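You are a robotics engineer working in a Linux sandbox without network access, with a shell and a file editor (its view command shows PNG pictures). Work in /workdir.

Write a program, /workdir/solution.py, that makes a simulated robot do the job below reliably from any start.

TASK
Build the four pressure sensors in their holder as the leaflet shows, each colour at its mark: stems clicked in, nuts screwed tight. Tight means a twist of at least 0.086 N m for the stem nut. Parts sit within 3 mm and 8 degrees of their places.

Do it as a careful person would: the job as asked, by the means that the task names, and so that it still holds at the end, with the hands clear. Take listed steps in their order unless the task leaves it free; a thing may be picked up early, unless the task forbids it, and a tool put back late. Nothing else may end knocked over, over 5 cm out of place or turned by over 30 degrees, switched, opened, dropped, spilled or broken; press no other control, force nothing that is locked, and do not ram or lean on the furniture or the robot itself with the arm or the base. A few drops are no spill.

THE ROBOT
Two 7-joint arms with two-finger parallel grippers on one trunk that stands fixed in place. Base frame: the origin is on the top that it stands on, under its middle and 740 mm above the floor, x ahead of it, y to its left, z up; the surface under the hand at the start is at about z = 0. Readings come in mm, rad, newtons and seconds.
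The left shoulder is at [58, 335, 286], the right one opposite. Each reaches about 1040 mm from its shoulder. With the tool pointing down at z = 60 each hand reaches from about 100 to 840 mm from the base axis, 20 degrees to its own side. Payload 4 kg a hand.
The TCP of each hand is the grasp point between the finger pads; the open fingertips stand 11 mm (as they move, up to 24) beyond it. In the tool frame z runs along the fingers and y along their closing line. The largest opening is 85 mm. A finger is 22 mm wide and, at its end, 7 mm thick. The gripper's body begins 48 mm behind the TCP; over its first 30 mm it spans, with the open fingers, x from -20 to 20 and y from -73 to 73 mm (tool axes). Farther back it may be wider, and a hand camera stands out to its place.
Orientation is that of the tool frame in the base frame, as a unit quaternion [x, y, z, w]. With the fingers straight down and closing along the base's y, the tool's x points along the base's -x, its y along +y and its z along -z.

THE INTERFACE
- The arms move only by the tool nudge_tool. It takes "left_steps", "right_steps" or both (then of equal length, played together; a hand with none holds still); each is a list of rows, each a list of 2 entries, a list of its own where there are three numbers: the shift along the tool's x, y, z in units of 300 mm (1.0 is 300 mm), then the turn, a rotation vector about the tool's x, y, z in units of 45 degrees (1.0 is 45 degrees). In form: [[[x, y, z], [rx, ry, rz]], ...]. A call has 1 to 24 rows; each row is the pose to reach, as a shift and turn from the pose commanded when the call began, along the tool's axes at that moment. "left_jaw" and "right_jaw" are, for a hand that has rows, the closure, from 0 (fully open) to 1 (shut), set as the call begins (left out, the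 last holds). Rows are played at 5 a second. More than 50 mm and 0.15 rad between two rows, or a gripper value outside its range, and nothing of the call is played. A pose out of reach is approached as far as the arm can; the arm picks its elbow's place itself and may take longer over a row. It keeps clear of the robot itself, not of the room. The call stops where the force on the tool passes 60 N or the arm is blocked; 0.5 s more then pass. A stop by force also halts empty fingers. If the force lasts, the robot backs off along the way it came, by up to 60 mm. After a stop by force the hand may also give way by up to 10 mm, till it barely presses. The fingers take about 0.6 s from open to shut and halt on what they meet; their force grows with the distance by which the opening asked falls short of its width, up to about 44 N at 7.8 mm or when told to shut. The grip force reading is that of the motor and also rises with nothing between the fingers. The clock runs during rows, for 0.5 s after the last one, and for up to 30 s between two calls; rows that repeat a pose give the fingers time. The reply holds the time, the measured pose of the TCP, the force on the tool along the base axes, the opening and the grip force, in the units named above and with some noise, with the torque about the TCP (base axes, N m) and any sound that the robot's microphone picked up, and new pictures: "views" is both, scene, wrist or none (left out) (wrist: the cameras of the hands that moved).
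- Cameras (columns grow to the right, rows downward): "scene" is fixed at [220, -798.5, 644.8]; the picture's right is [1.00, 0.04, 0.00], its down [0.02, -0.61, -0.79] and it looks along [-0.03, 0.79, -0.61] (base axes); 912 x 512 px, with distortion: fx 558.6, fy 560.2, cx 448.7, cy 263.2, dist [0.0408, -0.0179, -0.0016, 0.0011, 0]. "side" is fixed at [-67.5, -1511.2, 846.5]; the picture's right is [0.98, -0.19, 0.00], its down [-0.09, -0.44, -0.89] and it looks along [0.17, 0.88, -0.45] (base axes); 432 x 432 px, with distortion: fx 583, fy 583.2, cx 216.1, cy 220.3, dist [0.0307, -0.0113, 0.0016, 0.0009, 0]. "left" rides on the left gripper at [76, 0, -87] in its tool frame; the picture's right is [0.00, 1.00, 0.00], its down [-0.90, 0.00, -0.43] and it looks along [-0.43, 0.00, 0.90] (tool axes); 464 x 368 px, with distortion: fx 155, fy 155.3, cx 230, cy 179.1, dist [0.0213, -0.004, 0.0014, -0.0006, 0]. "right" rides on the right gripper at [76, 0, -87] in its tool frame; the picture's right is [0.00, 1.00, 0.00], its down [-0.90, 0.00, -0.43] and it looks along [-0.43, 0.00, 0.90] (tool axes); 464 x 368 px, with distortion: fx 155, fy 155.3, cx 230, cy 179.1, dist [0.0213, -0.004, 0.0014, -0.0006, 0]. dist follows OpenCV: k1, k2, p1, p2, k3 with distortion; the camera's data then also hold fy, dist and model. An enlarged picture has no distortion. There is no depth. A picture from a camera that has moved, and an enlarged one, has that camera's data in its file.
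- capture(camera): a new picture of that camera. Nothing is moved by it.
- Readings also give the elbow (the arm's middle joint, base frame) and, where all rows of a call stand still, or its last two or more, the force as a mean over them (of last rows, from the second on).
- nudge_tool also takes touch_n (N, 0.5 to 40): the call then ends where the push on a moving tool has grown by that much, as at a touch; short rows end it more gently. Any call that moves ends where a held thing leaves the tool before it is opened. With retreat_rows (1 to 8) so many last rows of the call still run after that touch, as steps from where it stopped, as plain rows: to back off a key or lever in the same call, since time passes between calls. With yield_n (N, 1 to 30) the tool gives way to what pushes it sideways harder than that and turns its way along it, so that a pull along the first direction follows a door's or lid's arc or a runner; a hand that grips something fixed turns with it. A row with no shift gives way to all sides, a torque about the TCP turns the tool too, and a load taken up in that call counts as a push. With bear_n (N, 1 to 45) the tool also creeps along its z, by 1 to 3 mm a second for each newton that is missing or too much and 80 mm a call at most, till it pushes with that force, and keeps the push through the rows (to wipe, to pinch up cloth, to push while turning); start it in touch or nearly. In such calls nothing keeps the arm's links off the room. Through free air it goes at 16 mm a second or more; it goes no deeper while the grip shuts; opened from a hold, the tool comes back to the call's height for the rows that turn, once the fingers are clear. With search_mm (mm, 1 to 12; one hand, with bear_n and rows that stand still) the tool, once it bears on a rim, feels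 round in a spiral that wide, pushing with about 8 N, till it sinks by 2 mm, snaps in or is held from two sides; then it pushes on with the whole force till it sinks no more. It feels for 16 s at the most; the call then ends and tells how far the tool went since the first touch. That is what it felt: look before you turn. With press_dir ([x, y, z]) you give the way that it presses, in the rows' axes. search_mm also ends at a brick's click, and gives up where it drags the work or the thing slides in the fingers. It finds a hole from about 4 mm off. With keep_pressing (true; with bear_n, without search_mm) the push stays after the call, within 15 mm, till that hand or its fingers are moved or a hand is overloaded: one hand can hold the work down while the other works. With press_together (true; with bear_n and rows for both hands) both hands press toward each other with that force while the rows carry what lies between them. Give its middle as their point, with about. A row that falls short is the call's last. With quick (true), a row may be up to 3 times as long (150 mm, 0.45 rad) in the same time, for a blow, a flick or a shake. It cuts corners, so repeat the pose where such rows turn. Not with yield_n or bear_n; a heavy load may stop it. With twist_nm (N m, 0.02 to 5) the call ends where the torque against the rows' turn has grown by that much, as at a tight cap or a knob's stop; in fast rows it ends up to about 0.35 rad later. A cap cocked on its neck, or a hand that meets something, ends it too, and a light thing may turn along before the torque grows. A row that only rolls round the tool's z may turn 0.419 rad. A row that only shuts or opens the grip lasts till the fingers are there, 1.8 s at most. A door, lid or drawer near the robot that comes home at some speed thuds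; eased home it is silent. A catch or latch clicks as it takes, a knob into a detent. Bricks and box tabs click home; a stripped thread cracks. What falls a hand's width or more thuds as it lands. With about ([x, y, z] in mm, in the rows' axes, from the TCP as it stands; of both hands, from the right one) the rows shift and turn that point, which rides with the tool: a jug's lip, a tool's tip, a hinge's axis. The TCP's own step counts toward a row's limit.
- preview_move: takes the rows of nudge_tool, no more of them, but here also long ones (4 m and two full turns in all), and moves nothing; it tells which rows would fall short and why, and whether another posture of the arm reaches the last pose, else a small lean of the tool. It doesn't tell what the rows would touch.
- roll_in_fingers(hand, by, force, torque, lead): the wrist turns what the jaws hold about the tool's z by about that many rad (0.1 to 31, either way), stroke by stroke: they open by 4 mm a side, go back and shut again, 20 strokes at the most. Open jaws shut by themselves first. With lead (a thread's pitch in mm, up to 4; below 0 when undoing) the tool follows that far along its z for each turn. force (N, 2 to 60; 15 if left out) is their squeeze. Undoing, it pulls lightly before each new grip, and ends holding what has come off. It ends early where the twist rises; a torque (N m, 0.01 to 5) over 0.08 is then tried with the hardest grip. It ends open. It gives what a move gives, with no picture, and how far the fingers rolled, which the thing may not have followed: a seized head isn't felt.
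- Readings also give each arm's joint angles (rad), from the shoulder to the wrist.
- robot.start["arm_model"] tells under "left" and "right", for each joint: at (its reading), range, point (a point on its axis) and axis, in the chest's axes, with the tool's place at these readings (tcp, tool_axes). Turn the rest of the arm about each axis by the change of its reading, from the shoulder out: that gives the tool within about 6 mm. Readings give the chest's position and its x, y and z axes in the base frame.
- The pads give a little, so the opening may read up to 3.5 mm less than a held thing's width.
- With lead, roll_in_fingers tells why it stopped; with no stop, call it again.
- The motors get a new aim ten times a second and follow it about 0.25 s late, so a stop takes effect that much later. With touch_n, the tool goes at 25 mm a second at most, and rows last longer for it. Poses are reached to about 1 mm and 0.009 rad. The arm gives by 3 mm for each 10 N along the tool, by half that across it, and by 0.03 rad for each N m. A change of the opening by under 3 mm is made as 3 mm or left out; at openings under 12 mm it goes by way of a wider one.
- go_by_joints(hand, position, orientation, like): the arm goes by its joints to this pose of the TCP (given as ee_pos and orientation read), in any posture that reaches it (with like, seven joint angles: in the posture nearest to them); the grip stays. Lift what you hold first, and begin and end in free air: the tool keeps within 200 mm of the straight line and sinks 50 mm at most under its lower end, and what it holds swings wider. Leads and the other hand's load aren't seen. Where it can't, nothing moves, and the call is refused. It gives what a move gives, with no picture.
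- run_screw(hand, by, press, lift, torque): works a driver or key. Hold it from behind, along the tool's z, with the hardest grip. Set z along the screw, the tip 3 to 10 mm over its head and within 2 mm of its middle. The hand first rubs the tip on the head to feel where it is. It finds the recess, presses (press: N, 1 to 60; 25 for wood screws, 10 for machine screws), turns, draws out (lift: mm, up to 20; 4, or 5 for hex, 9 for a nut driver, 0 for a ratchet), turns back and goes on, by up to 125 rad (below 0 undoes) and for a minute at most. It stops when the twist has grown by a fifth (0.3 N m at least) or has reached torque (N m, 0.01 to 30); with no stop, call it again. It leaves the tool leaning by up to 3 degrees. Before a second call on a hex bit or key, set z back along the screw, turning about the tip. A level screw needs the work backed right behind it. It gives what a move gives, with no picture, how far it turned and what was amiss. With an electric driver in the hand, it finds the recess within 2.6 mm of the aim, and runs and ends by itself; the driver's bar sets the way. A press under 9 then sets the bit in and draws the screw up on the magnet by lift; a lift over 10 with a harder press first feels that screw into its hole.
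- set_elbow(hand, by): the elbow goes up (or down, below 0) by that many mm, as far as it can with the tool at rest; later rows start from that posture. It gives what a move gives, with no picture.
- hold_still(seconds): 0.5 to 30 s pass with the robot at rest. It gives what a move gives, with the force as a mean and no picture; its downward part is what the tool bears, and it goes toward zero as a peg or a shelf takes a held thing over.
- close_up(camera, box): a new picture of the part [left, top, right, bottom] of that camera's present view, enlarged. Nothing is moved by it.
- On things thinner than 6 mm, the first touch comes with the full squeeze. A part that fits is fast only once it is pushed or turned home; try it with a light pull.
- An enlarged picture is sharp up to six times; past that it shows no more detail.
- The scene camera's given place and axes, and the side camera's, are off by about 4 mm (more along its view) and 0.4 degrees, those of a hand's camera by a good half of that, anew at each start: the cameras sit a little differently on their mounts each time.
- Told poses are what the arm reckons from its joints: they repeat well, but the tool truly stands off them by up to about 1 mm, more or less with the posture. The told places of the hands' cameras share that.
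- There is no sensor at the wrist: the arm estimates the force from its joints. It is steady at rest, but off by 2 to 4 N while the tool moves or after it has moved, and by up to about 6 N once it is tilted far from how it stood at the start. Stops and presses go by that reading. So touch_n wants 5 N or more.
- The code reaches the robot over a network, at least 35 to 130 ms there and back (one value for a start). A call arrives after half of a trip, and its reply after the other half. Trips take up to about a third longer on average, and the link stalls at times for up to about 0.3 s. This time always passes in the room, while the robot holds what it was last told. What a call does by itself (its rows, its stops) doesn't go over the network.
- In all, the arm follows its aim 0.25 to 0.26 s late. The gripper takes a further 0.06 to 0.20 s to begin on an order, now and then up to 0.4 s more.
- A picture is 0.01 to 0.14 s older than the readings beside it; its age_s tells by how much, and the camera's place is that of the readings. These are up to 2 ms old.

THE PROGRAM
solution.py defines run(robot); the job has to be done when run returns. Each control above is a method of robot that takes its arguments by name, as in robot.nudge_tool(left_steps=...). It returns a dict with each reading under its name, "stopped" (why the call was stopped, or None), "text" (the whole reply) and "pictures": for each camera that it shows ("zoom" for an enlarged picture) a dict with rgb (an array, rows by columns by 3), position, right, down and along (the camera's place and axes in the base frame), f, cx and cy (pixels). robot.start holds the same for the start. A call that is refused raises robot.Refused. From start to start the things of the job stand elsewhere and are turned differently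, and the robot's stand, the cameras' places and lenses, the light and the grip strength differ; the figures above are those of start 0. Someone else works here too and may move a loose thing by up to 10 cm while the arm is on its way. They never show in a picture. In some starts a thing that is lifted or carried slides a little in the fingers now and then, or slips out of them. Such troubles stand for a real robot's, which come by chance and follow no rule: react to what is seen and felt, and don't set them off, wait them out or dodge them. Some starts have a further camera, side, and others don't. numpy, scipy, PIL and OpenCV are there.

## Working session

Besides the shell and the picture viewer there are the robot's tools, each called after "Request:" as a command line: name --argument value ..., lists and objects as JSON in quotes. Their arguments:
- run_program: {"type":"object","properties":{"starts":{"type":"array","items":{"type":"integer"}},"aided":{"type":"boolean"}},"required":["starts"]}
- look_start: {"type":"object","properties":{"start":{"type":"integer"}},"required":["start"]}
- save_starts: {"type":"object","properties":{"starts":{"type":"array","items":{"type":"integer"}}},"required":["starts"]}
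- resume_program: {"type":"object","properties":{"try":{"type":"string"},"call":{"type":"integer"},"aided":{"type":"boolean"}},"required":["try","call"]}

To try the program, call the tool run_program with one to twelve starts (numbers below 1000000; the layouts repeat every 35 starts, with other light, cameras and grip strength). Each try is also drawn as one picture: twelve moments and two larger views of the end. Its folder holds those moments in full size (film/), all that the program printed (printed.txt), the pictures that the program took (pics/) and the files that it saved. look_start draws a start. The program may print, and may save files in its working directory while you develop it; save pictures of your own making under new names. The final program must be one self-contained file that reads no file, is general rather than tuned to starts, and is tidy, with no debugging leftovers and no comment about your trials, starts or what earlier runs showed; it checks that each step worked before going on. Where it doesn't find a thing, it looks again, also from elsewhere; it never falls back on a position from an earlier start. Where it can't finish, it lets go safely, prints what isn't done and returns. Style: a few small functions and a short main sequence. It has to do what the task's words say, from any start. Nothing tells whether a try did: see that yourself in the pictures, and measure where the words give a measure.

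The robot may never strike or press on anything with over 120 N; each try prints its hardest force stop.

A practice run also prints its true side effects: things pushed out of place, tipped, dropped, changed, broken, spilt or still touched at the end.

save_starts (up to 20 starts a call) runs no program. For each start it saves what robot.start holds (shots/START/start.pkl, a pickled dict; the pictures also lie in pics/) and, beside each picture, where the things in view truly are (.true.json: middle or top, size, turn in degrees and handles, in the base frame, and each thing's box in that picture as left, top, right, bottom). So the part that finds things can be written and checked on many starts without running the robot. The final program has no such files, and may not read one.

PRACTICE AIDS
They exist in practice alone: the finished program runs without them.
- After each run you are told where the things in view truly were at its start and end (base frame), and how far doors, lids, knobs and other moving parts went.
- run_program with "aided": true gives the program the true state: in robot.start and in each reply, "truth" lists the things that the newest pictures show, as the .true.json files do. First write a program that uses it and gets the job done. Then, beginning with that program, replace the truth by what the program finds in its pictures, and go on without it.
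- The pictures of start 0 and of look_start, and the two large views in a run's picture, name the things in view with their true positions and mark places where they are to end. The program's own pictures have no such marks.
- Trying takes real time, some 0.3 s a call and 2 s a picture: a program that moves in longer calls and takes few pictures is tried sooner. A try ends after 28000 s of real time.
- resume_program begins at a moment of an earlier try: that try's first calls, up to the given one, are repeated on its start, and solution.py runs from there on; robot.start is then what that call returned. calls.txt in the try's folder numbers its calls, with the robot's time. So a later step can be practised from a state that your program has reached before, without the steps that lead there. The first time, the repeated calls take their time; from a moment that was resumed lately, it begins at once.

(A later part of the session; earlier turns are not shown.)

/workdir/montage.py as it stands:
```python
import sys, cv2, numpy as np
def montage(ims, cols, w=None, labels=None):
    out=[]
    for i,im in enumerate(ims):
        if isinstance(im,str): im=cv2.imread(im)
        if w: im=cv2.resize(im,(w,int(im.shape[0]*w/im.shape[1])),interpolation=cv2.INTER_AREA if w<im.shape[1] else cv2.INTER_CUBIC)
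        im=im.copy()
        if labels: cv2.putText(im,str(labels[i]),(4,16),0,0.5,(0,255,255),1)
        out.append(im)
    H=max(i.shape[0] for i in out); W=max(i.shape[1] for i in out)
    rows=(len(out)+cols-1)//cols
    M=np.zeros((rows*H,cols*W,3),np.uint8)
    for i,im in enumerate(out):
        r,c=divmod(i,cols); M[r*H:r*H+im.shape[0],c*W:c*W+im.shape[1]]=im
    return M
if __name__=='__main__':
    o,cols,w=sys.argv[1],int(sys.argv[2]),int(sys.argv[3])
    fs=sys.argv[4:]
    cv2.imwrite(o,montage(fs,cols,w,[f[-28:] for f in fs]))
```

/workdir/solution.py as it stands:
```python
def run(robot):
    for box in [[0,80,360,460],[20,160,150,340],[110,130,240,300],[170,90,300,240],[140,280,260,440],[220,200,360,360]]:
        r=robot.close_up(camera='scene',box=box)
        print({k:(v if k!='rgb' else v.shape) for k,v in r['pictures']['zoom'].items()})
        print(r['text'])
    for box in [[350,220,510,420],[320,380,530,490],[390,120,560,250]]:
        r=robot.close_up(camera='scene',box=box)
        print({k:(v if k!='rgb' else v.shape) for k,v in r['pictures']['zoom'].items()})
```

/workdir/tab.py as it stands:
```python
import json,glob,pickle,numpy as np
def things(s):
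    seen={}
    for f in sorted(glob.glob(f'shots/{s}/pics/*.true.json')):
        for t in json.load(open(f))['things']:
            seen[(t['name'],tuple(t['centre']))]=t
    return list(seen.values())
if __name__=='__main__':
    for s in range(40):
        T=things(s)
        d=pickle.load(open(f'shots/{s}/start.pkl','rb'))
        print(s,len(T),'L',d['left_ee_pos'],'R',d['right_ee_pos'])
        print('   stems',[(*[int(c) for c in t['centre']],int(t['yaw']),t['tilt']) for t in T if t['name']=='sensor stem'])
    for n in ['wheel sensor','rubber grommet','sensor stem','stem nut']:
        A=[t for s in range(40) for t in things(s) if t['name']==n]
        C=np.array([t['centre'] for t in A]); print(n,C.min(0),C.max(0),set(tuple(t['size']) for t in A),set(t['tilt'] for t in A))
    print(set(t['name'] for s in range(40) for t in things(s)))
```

```bash
cd /workdir; ls -R runs | head -60; cat runs/003_start1/calls.txt; python3 montage.py tmp/m1.png 2 912 $(ls runs/003_start1/pics/*zoom.png | head -6)
```

```text
runs:
003_start1

runs/003_start1:
calls.txt
film
film.png
pics
printed.txt
solution.py

runs/003_start1/film:
00_0s.png
01_0s.png
02_0s.png
03_0s.png
04_0s.png
05_0s.png
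06_1s.png
07_1s.png
08_1s.png
09_1s.png
10_1s.png
11_1s.png

runs/003_start1/pics:
000_left.json
000_left.png
000_right.json
000_right.png
000_scene.json
000_scene.png
000_side.json
000_side.png
001_zoom.json
001_zoom.png
002_zoom.json
002_zoom.png
003_zoom.json
003_zoom.png
004_zoom.json
004_zoom.png
005_zoom.json
005_zoom.png
006_zoom.json
006_zoom.png
007_zoom.json
007_zoom.png
008_zoom.json
008_zoom.png
009_zoom.json
009_zoom.png
1 0.1 s close_up
2 0.3 s close_up
3 0.4 s close_up
4 0.6 s close_up
5 0.7 s close_up
6 0.8 s close_up
7 1.0 s close_up
8 1.1 s close_up
9 1.3 s close_up
```

View /workdir/tmp/m1.png

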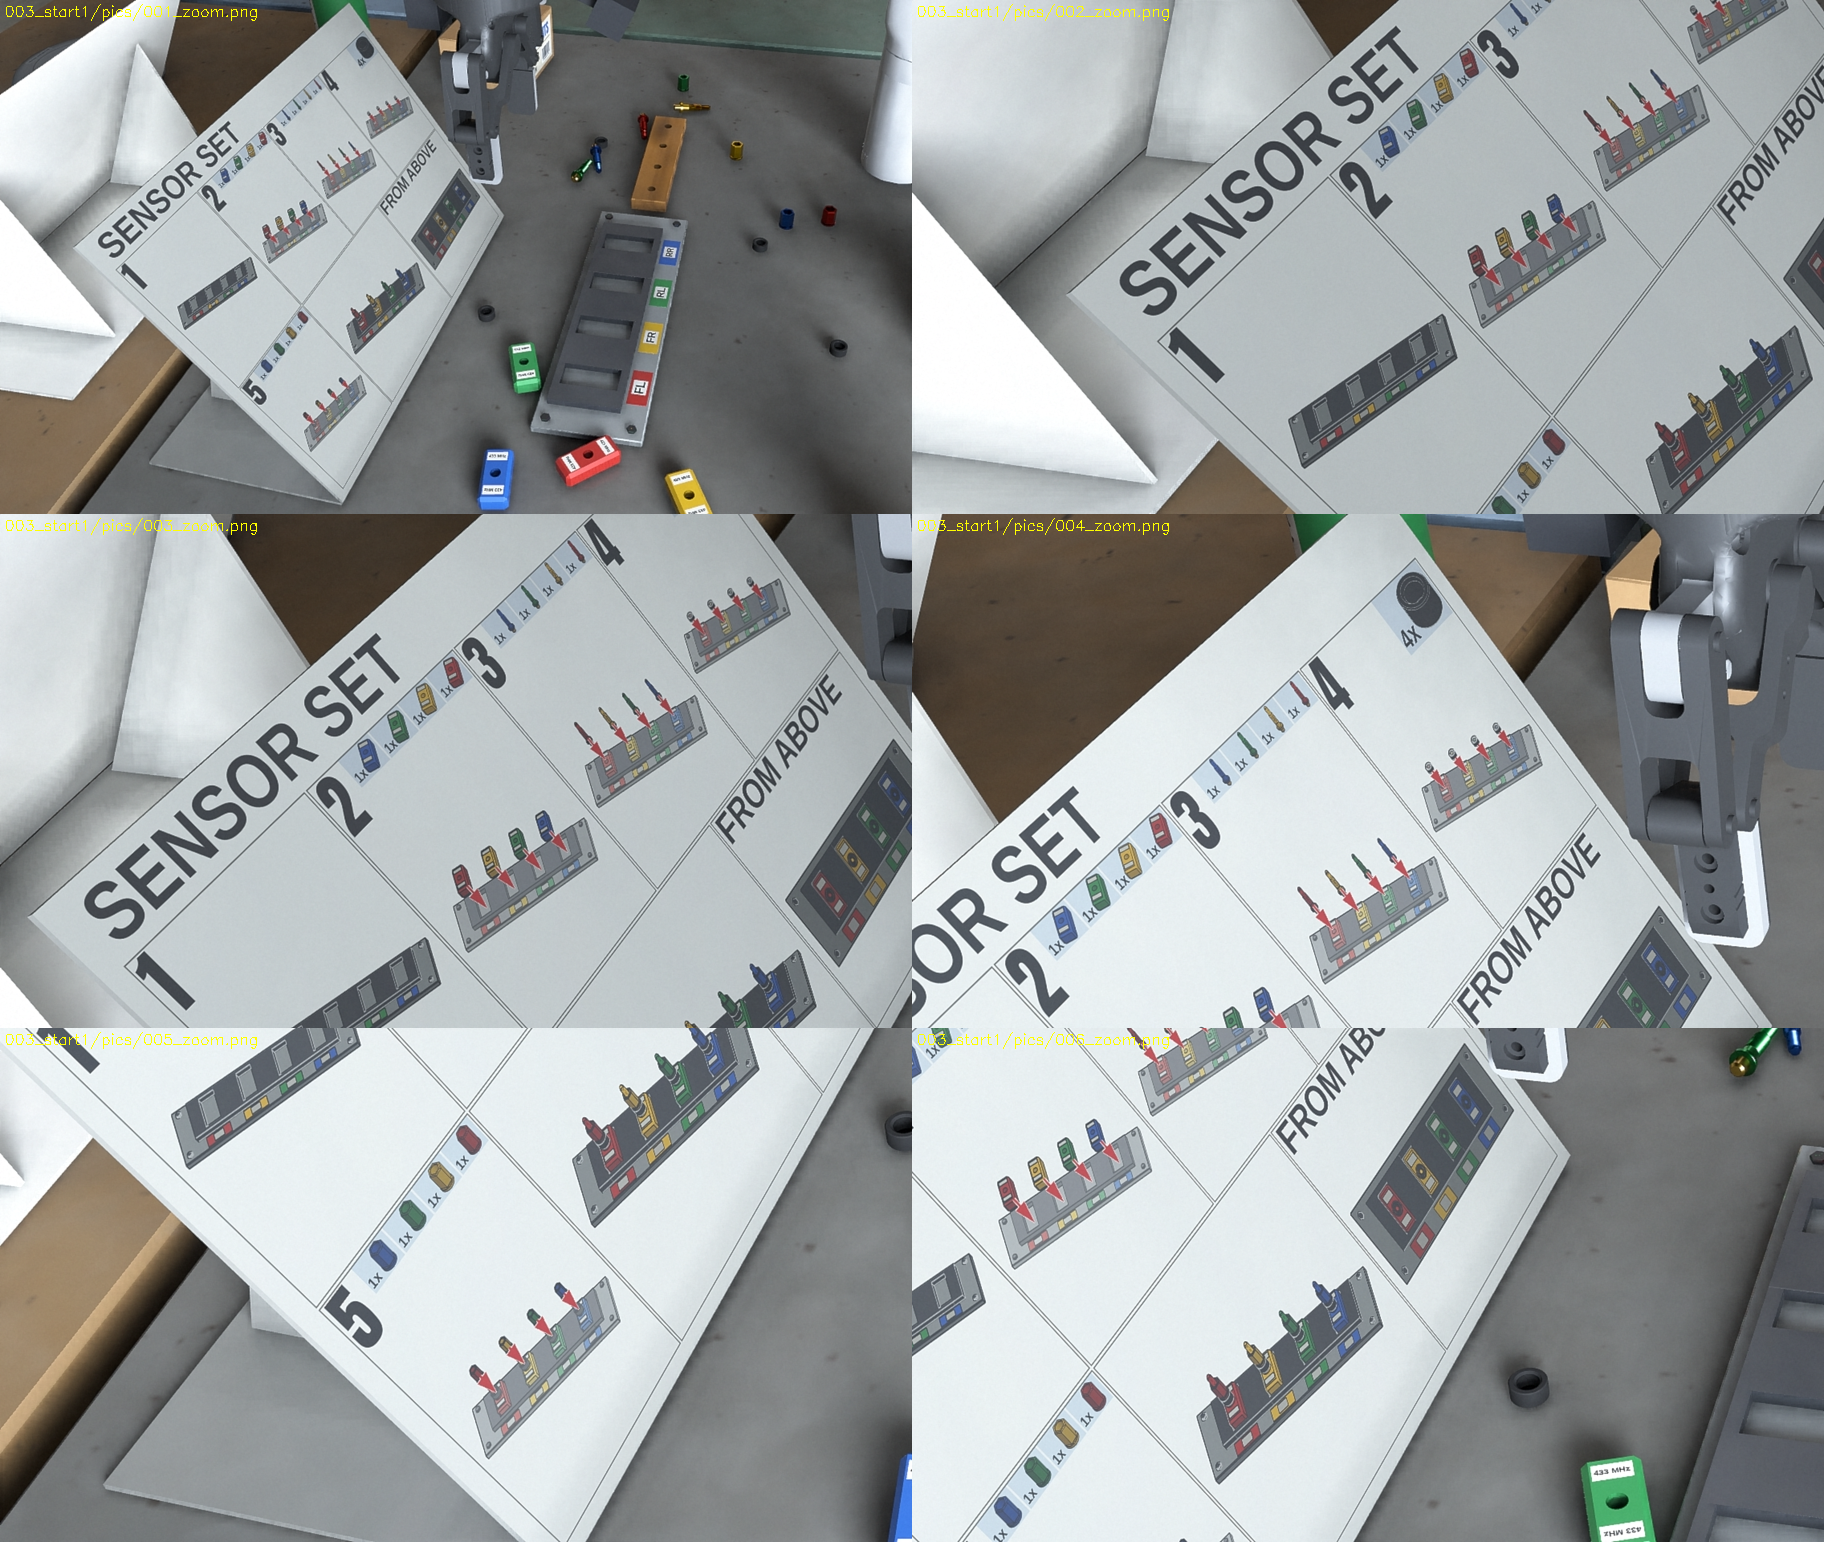

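```bash
cd /workdir; python3 montage.py tmp/m1.png 2 912 $(ls runs/003_start1/pics/*zoom.png | tail -3) shots/2/pics/000_scene.png shots/28/pics/000_scene.png shots/33/pics/000_scene.png; cat > plotlay.py <<'E'
from tab import things
import numpy as np, cv2
from montage import montage
ims=[]
for s in range(35):
    im=np.full((260,300,3),255,np.uint8)
    P=lambda x,y:(int(140-y/4),int(250-x/4))
    for t in things(s):
        c=t['centre']; col={'wheel sensor':(200,0,0),'rubber grommet':(0,0,0),'sensor stem':(0,150,0),'stem nut':(0,0,220)}[t['name']]
        if t['name']=='wheel sensor':
            a=np.radians(t['yaw']); d=np.array([-np.sin(a),np.cos(a)])*20
            cv2.line(im,P(c[0]-d[0],c[1]-d[1]),P(c[0]+d[0],c[1]+d[1]),col,5)
        elif t['name']=='sensor stem' and t['tilt']>0:
            cv2.circle(im,P(*c[:2]),6,col,1)
        else: cv2.circle(im,P(*c[:2]),2,col,-1)
    cv2.circle(im,P(60,330),12,(128,128,128),1);cv2.circle(im,P(60,-330),12,(128,128,128),1)
    cv2.rectangle(im,(0,0),(299,259),(0,0,0),1)
    cv2.putText(im,str(s),(5,20),0,0.6,(0,0,0),1)
    ims.append(im)
cv2.imwrite('tmp/m2.png',montage(ims,6))
E
python3 plotlay.py; python3 -c "import matplotlib; print(matplotlib.__version__)"; pip list 2>/dev/null | head -40
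```

```text
Traceback (most recent call last):
  File "<string>", line 1, in <module>
    import matplotlib; print(matplotlib.__version__)
    ^^^^^^^^^^^^^^^^^
ModuleNotFoundError: No module named 'matplotlib'
```

View /workdir/tmp/m1.png

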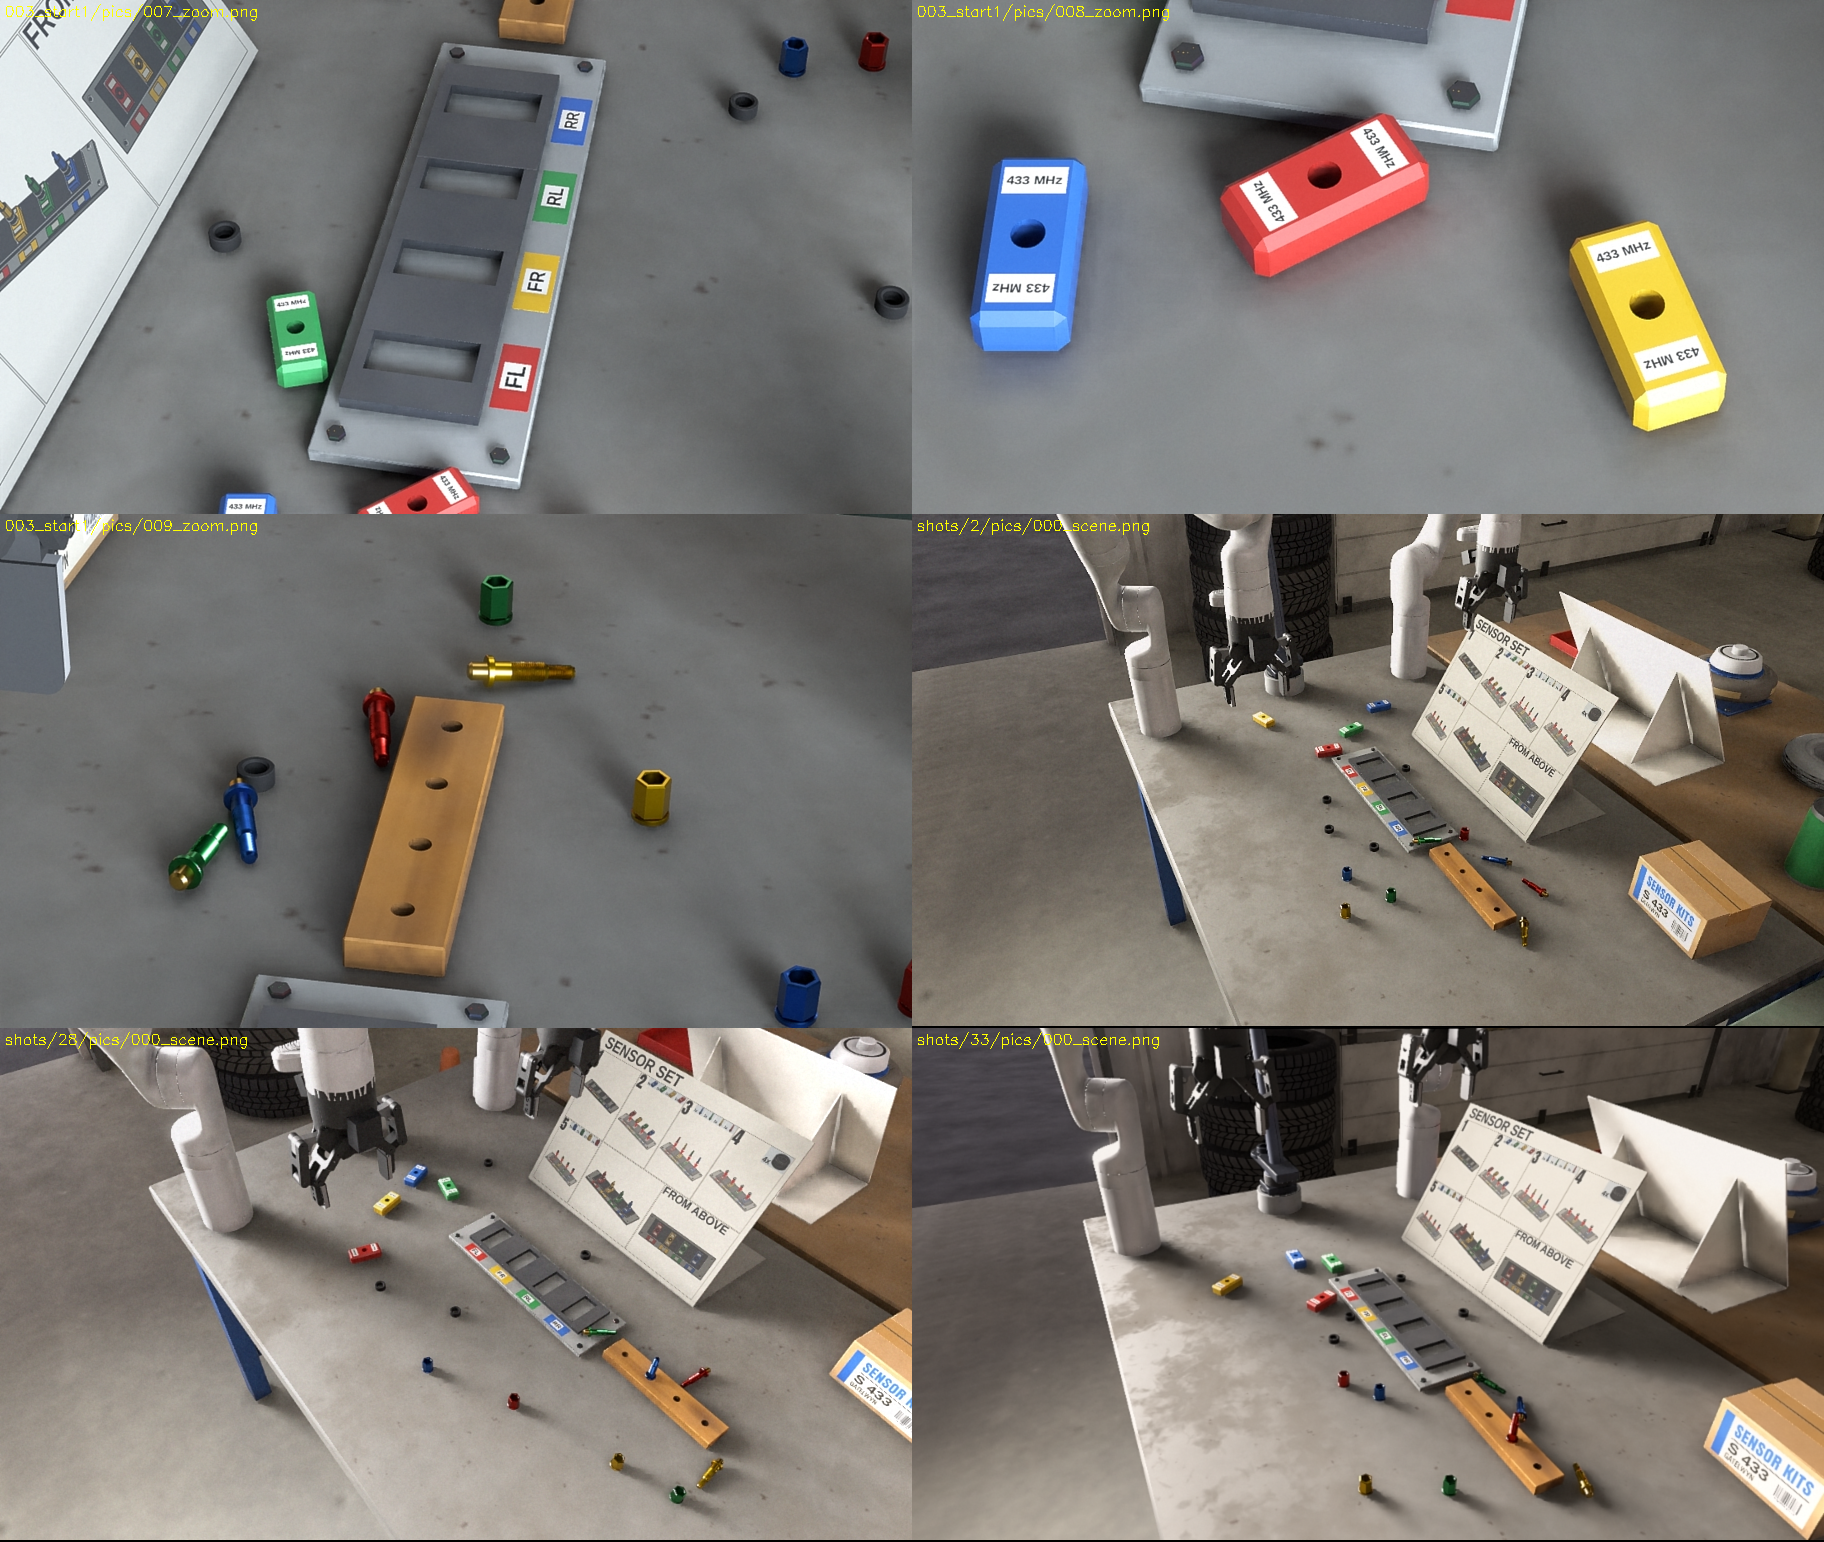

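View /workdir/tmp/m2.png

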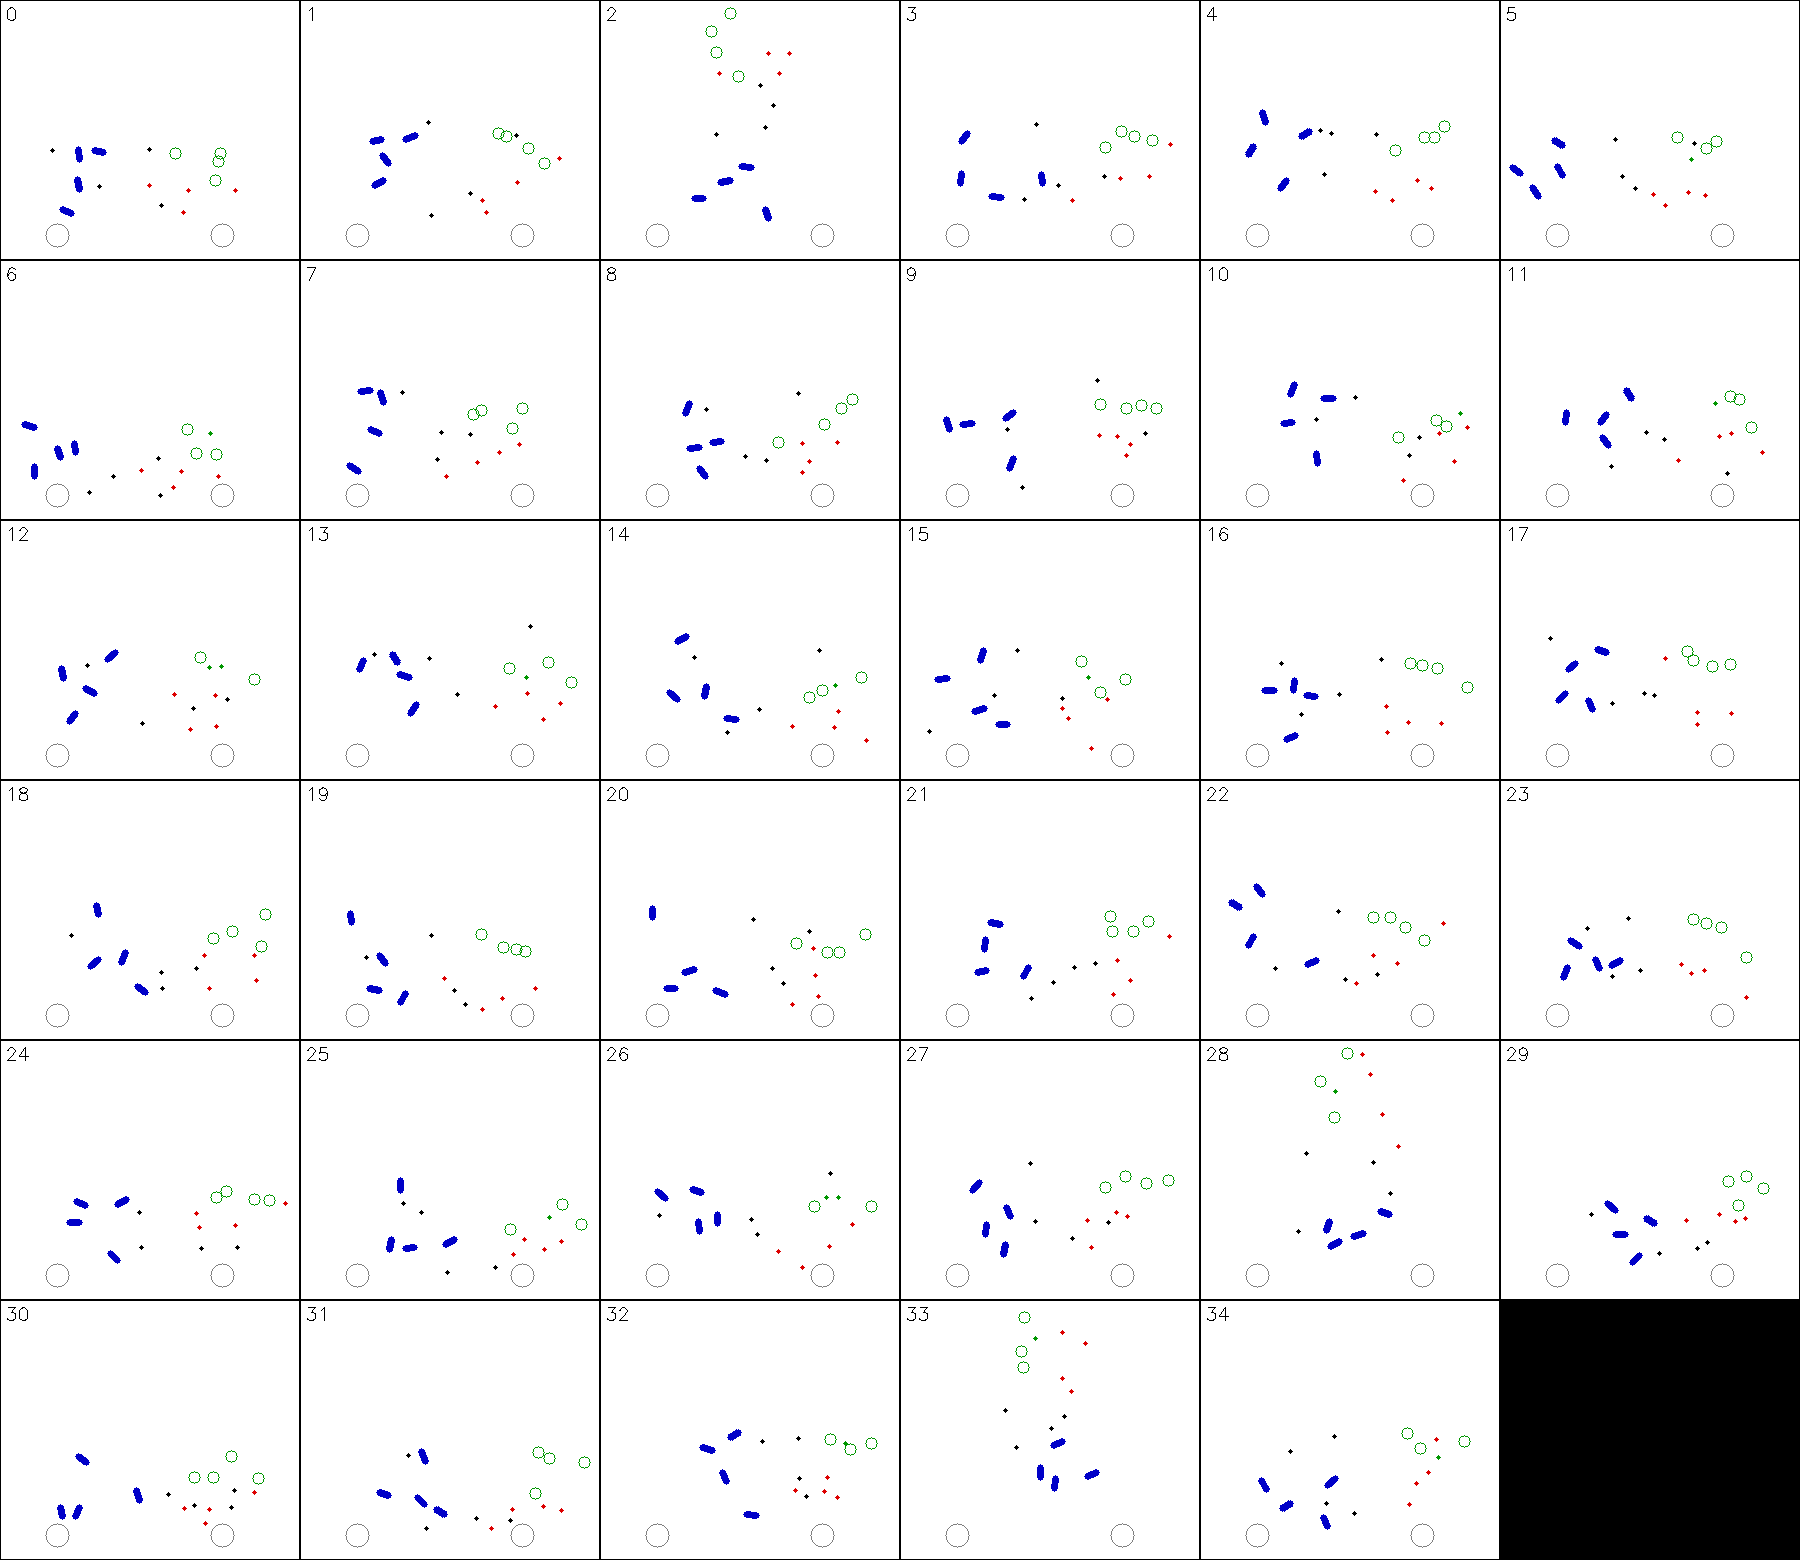

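```bash
cd /workdir; cat > devlib.py <<'E'
import numpy as np, pickle, time, os
from scipy.spatial.transform import Rotation as Rot
def down(yaw=0.0, tilt=0.0):
    return Rot.from_euler('z',yaw,degrees=True).as_matrix() @ np.diag([-1.,1,-1]) @ Rot.from_euler('y',tilt,degrees=True).as_matrix()
class Bot:
    def __init__(s, robot):
        s.r=robot; s.last=robot.start; s.log=[]
    def call(s,name,**k):
        t=time.time()
        r=getattr(s.r,name)(**k)
        if 'left_ee_pos' in r: s.last=r
        s.dt=time.time()-t
        return r
    def pose(s,h):
        return np.array(s.last[h+'_ee_pos'],float), Rot.from_quat(s.last[h+'_orientation']).as_matrix()
    def move(s,h,p,R=None,jaw=None,step=45,turn=0.13,hold=0,**k):
        while True:
            p0,R0=s.pose(h); R=R0 if R is None else R
            d=R0.T@(np.array(p,float)-p0); w=Rot.from_matrix(R0.T@R).as_rotvec()
            n=max(1,int(np.ceil(max(np.linalg.norm(d)/step,np.linalg.norm(w)/turn))))
            m=min(n,24-hold)
            rows=[[list(d*i/n/300),list(w*i/n/(np.pi/4))] for i in list(range(1,m+1))+[m]*hold]
            a={h+'_steps':rows}
            if jaw is not None: a[h+'_jaw']=jaw
            r=s.call('nudge_tool',**a,**k)
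            if m==n or r['stopped']: return r
    def zoom(s,h,pt,half,tag=''):
        p,R=s.pose(h)
        c=R.T@(np.array(pt,float)-p)-[76,0,-87]
        a=np.radians(25.5); x=c[1]; y=c@[-np.cos(a),0,-np.sin(a)]; z=c@[-np.sin(a),0,np.cos(a)]
        P=s.r.start['pictures'].get(h,{'f':155,'cx':230,'cy':180})
        u,v=P['cx']+P['f']*x/z,P['cy']+P['f']*y/z; w=max(half*P['f']/z,30.7)
        box=[max(0,u-w*464/368),max(0,v-w),min(464,u+w*464/368),min(368,v+w)]
        r=s.call('close_up',camera=h,box=[int(round(b)) for b in box])
        z=r['pictures']['zoom']; s.log.append(dict(z,hand=h,p=p,R=R,tag=tag,opening=s.last[h+'_opening'],truth=r.get('truth'),q=s.last[h+'_joint angles']))
        return r
    def fixed(s,cam,pt,half,tag='',P=None):
        P=P or s.r.start['pictures'].get(cam) or s.call('capture',camera=cam)['pictures'][cam]
        c=np.array(pt,float)-P['position']; z=c@P['along']; u=P['cx']+P['f']*(c@P['right'])/z; v=P['cy']+P['f']*(c@P['down'])/z
        H,W=P['rgb'].shape[:2]; w=max(half*P['f']/z,H/12)
        r=s.call('close_up',camera=cam,box=[int(max(0,u-w*W/H)),int(max(0,v-w)),int(min(W,u+w*W/H)),int(min(H,v+w))])
        s.log.append(dict(r['pictures']['zoom'],hand=cam,tag=tag,truth=r.get('truth')))
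        return r
    def show(s,h,tag=''):
        r=s.last; print(tag,'t',r['time_s'],'p',r[h+'_ee_pos'],'F',r[h+'_contact_force'],'T',r[h+'_torque'],'open',r[h+'_opening'],r[h+'_grip_force'],'q',r[h+'_joint angles'],'stop',r['stopped'],'dt %.1f'%s.dt)
    def save(s): pickle.dump(s.log,open('log.pkl','wb'))
E
cat > exp.py <<'E'
def run(robot):
    print(os.getcwd(), os.listdir('.'))
    b=Bot(robot); h='right'
    r=b.move('left',[300,400,330]); print(r['text']); print(r.keys())
    r=b.move(h,[400,-100,250]); b.show(h)
    r=b.call('close_up',camera=h,box=[0,0,464,368]); print(r['text'], r.keys(), r['pictures']['zoom']['rgb'].shape,b.dt)
    r=b.call('close_up',camera=h,box=[0,0,464,200]); print(r['text'], r['pictures']['zoom']['rgb'].shape,b.dt)
    r=b.call('close_up',camera=h,box=[100,0,350,200]); print(r['text'], r['pictures']['zoom']['rgb'].shape,b.dt)
    r=b.call('close_up',camera=h,box=[200,80,260,140]); print(r['text'], r['pictures']['zoom']['rgb'].shape,b.dt)
    r=b.call('close_up',camera=h,box=[120,180,340,368]); print(r['text'], r['pictures']['zoom']['rgb'].shape,b.dt)
    r=b.call('capture',camera=h); print(r['text'],r.keys(),b.dt)
    r=b.call('preview_move',right_steps=[[[0,0,0.5],[0,0,0]],[[0,0,0.5],[0,0,2]],[[0,0,0.5],[0,0,-2]],[[-2,0,0.5],[0,0,0]]]); print(r['text'],r.keys(),b.dt)
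    r=b.call('preview_move',right_steps=[[[0,0,0.5],[0,0,0]]]); print(r,b.dt)
    r=b.call('preview_move',right_steps=[[[1.2,0.3,0.5],[0,0,0]]]); print(r,b.dt)
    for j in [0.25,0.5,0.6,0.7,0.8,0.9,1.0,0.7]:
        b.move(h,b.pose(h)[0],jaw=j); b.show(h,'jaw %s'%j)
    r=b.call('go_by_joints',hand=h,position=[350,-300,200],orientation=list(Rot.from_matrix(down(150)).as_quat())); print(r['text'],b.dt)
    b.zoom(h,[370,-370,30],60)
    b.save()
E
cat devlib.py exp.py > solution.py
```

```text
(no output)
```

Request:
run_program --starts '[26]' --aided true

```text
start 26: the program ran to its end; ended at 24 s after 21 calls; force stops 0; side effects: none; picture: runs/004_start26/film.png
truly, at the start (base frame, mm): wheel sensor middle [284.0, 89.0, 9.0], turned -89.0 degrees; rubber grommet middle [299.0, 322.0, 5.0], turned 91.0 degrees; wheel sensor middle [253.0, 163.0, 9.0], turned -87.0 degrees; rubber grommet middle [284.0, -44.0, 5.0], turned 95.0 degrees; wheel sensor middle [396.0, 172.0, 9.0], turned 157.0 degrees; rubber grommet middle [224.0, -70.0, 5.0], turned 91.0 degrees; wheel sensor middle [380.0, 314.0, 9.0], turned -42.0 degrees; rubber grommet middle [465.0, -360.0, 5.0], turned -49.0 degrees; sensor stem middle [370.0, -395.0, 34.0], turned -90.0 degrees; stem nut middle [92.0, -248.0, 11.0], turned -145.0 degrees; sensor stem middle [334.0, -525.0, 6.0], turned -42.0 degrees; stem nut middle [176.0, -357.0, 11.0], turned -133.0 degrees; sensor stem middle [334.0, -296.0, 6.0], turned -28.0 degrees; stem nut middle [264.0, -449.0, 11.0], turned 96.0 degrees; sensor stem middle [370.0, -345.0, 34.0], turned -90.0 degrees; stem nut middle [155.0, -155.0, 11.0], turned -59.0 degrees
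truly, at the end (base frame, mm): wheel sensor middle [284.0, 89.0, 9.0], turned -89.0 degrees; rubber grommet middle [299.0, 322.0, 5.0], turned 91.0 degrees; wheel sensor middle [253.0, 163.0, 9.0], turned -87.0 degrees; rubber grommet middle [284.0, -44.0, 5.0], turned 95.0 degrees; wheel sensor middle [396.0, 172.0, 9.0], turned 157.0 degrees; rubber grommet middle [224.0, -70.0, 5.0], turned 91.0 degrees; wheel sensor middle [380.0, 314.0, 9.0], turned -42.0 degrees; rubber grommet middle [465.0, -360.0, 5.0], turned -49.0 degrees; sensor stem middle [370.0, -395.0, 34.0], turned -90.0 degrees; stem nut middle [92.0, -248.0, 11.0], turned -145.0 degrees; sensor stem middle [334.0, -525.0, 6.0], turned -42.0 degrees; stem nut middle [176.0, -357.0, 11.0], turned -133.0 degrees; sensor stem middle [334.0, -296.0, 6.0], turned -28.0 degrees; stem nut middle [264.0, -449.0, 11.0], turned 96.0 degrees; sensor stem middle [370.0, -345.0, 34.0], turned -90.0 degrees; stem nut middle [155.0, -155.0, 11.0], turned -59.0 degrees
'stem nut', 'centre': [264.0, -449.0, 11.0], 'size': [18.0, 18.0, 21.0], 'yaw': 96.0, 'tilt': 0, 'foot_top_z': [0.0, 21.0]}, {'name': 'sensor stem', 'centre': [370.0, -345.0, 34.0], 'size': [16.0, 16.0, 54.0], 'yaw': -90.0, 'tilt': 0, 'foot_top_z': [7.0, 61.0]}, {'name': 'stem nut', 'centre': [155.0, -155.0, 11.0], 'size': [18.0, 18.0, 21.0], 'yaw': -59.0, 'tilt': 0, 'foot_top_z': [0.0, 21.0]}], 'pictures': {}} 0.22872066497802734
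jaw 0.25 t 9.7 p [400.3, -99.4, 250.3] F [-1.2, 1.2, -3.6] T [-0.01, -0.25, 0.02] open 64.1 0.1 q [-0.059, 0.459, -0.951, 1.669, 0.394, 1.22, 2.161] stop None dt 0.9
jaw 0.5 t 10.9 p [400.4, -99.4, 250.3] F [-1.2, 1.3, -3.6] T [-0.03, -0.26, 0.03] open 42.1 0.2 q [-0.059, 0.459, -0.951, 1.669, 0.394, 1.22, 2.161] stop None dt 0.6
jaw 0.6 t 11.9 p [400.4, -99.4, 250.2] F [-1.2, 1.2, -3.6] T [-0.01, -0.25, 0.03] open 33.8 0.0 q [-0.059, 0.459, -0.951, 1.669, 0.394, 1.22, 2.161] stop None dt 0.5
jaw 0.7 t 13.0 p [400.4, -99.4, 250.2] F [-1.0, 1.2, -3.5] T [-0.01, -0.23, 0.03] open 25.2 0.1 q [-0.059, 0.459, -0.951, 1.669, 0.394, 1.22, 2.161] stop None dt 0.8
jaw 0.8 t 14.2 p [400.4, -99.4, 250.2] F [-1.1, 1.1, -3.4] T [-0.01, -0.24, 0.03] open 17.3 0.1 q [-0.059, 0.459, -0.951, 1.669, 0.394, 1.22, 2.161] stop None dt 0.6
jaw 0.9 t 15.2 p [400.4, -99.4, 250.2] F [-1.1, 1.2, -3.6] T [-0.01, -0.25, 0.03] open 8.3 0.0 q [-0.059, 0.459, -0.951, 1.669, 0.394, 1.22, 2.161] stop None dt 0.5
jaw 1.0 t 16.2 p [400.4, -99.4, 250.2] F [-1.0, 1.2, -3.5] T [-0.02, -0.23, 0.03] open 0.0 28.4 q [-0.059, 0.459, -0.951, 1.669, 0.394, 1.22, 2.161] stop None dt 0.5
jaw 0.7 t 17.4 p [400.4, -99.4, 250.2] F [-0.9, 1.2, -3.6] T [-0.01, -0.21, 0.02] open 25.9 0.0 q [-0.059, 0.459, -0.951, 1.669, 0.394, 1.22, 2.161] stop None dt 0.6
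time_s: 23.5
left_ee_pos: [300.2, 399.4, 329.9]
left_orientation: [0.003, 1.0, -0.001, -0.002]
left_contact_force: [-0.8, 0.3, -1.2]
left_torque: [-0.01, -0.1, 0.01]
left_opening: 85.3
left_grip_force: 0.1
left_joint angles: [-1.525, 0.696, -2.11, 1.887, 0.581, 1.648, 2.487]
left_elbow: [57.2, 596.1, 611.9]
right_ee_pos: [350.2, -300.6, 199.7]
right_orientation: [0.966, -0.259, 0.001, 0.001]
right_contact_force: [-3.2, 1.8, -0.3]
right_torque: [-0.17, -0.19, -0.06]
right_opening: 25.9
right_grip_force: 0.0
right_joint angles: [-1.951, -0.646, -1.428, 2.107, -0.682, 1.227, 0.304]
right_elbow: [146.1, -85.9, 617.9]
chest position: [0.1, 0.0, 285.8]
chest axes: [[1.0, 0.0, 0.0], [0.0, 1.0, 0.0], [0.0, 0.0, 1.0]] 3.3659603595733643
```

```bash
cd /workdir; ls runs/004_start26; grep -v -E "^(left_|right_|chest |jaw)" runs/004_start26/printed.txt | cut -c1-700; python3 montage.py tmp/m1.png 3 0 runs/004_start26/pics/*zoom.png
```

```text
calls.txt
film
film.png
log.pkl
pics
printed.txt
solution.py
/workdir/runs/004_start26 ['.link', 'solution.py', 'printed.txt', 'pics']
time_s: 4.6
left joints allow a turn about the tool's z of: [1.047, -6.283]
dict_keys(['stopped', 'text', 'time_s', 'left_ee_pos', 'left_orientation', 'left_contact_force', 'left_torque', 'left_opening', 'left_grip_force', 'left_joint angles', 'left_elbow', 'right_ee_pos', 'right_orientation', 'right_contact_force', 'right_torque', 'right_opening', 'right_grip_force', 'right_joint angles', 'right_elbow', "left joints allow a turn about the tool's z of", 'chest position', 'chest axes', 'truth', 'pictures'])
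 t 6.9 p [400.5, -100.5, 249.6] F [-1.5, 1.5, -1.2] T [-0.17, -0.11, 0.05] open 85.3 0.1 q [-0.063, 0.457, -0.951, 1.67, 0.393, 1.218, 2.164] stop None dt 1.1
1.02 times; it has an f, cx and cy of its own dict_keys(['stopped', 'text', '1.02 times; it has an f, cx and cy of its own', 'truth', 'pictures']) (374, 464, 3) 0.7560460567474365
1.02 times; it has an f, cx and cy of its own (374, 464, 3) 0.29433250427246094
1.88 times; it has an f, cx and cy of its own (374, 464, 3) 0.2976698875427246
6.29 times; it has an f, cx and cy of its own (374, 464, 3) 0.28406262397766113
2.04 times; it has an f, cx and cy of its own (374, 464, 3) 0.291949987411499
taken dict_keys(['stopped', 'text', 'taken', 'truth', 'pictures']) 0.28658223152160645
right hand would fall short: row 4 (row 4: joint 7 at its end (1 is at the shoulder); short by 374.0 mm and 0.96 rad; no clear posture reaches the last pose from here) dict_keys(['stopped', 'text', 'right hand would fall short', 'truth', 'pictures']) 0.5867137908935547
{'stopped': None, 'text': 'every row is in reach', 'every row is in reach': '', 'truth': [{'name': 'wheel sensor', 'centre': [284.0, 89.0, 9.0], 'size': [26.0, 56.0, 17.0], 'yaw': -89.0, 'tilt': 0, 'foot_top_z': [0.0, 17.0]}, {'name': 'rubber grommet', 'centre': [299.0, 322.0, 5.0], 'size': [18.0, 18.0, 9.0], 'yaw': 91.0, 'tilt': 0, 'foot_top_z': [0.0, 9.0]}, {'name': 'wheel sensor', 'centre': [253.0, 163.0, 9.0], 'size': [26.0, 56.0, 17.0], 'yaw': -87.0, 'tilt': 0, 'foot_top_z': [0.0, 17.0]}, {'name': 'rubber grommet', 'centre': [284.0, -44.0, 5.0], 'size': [18.0, 18.0, 9.0], 'yaw': 95.0, 'tilt': 0, 'foot_top_z': [0.0, 9.0]}, {'name': 'wheel sensor', 'centre': [396.0, 172.0, 9.0], 'size': [
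{'stopped': None, 'text': "right hand would fall short: row 1 (row 1: the arm would meet the robot's body; short by 49.0 mm and 0.0 rad; no clear posture reaches the last pose from here; it does with the tool turned by [-0.524, 0.0, 0.0] rad about the base axes)", 'right hand would fall short': "row 1 (row 1: the arm would meet the robot's body; short by 49.0 mm and 0.0 rad; no clear posture reaches the last pose from here; it does with the tool turned by [-0.524, 0.0, 0.0] rad about the base axes)", 'truth': [{'name': 'wheel sensor', 'centre': [284.0, 89.0, 9.0], 'size': [26.0, 56.0, 17.0], 'yaw': -89.0, 'tilt': 0, 'foot_top_z': [0.0, 17.0]}, {'name': 'rubber grommet', 'centre': [299.0, 322
time_s: 23.5
```

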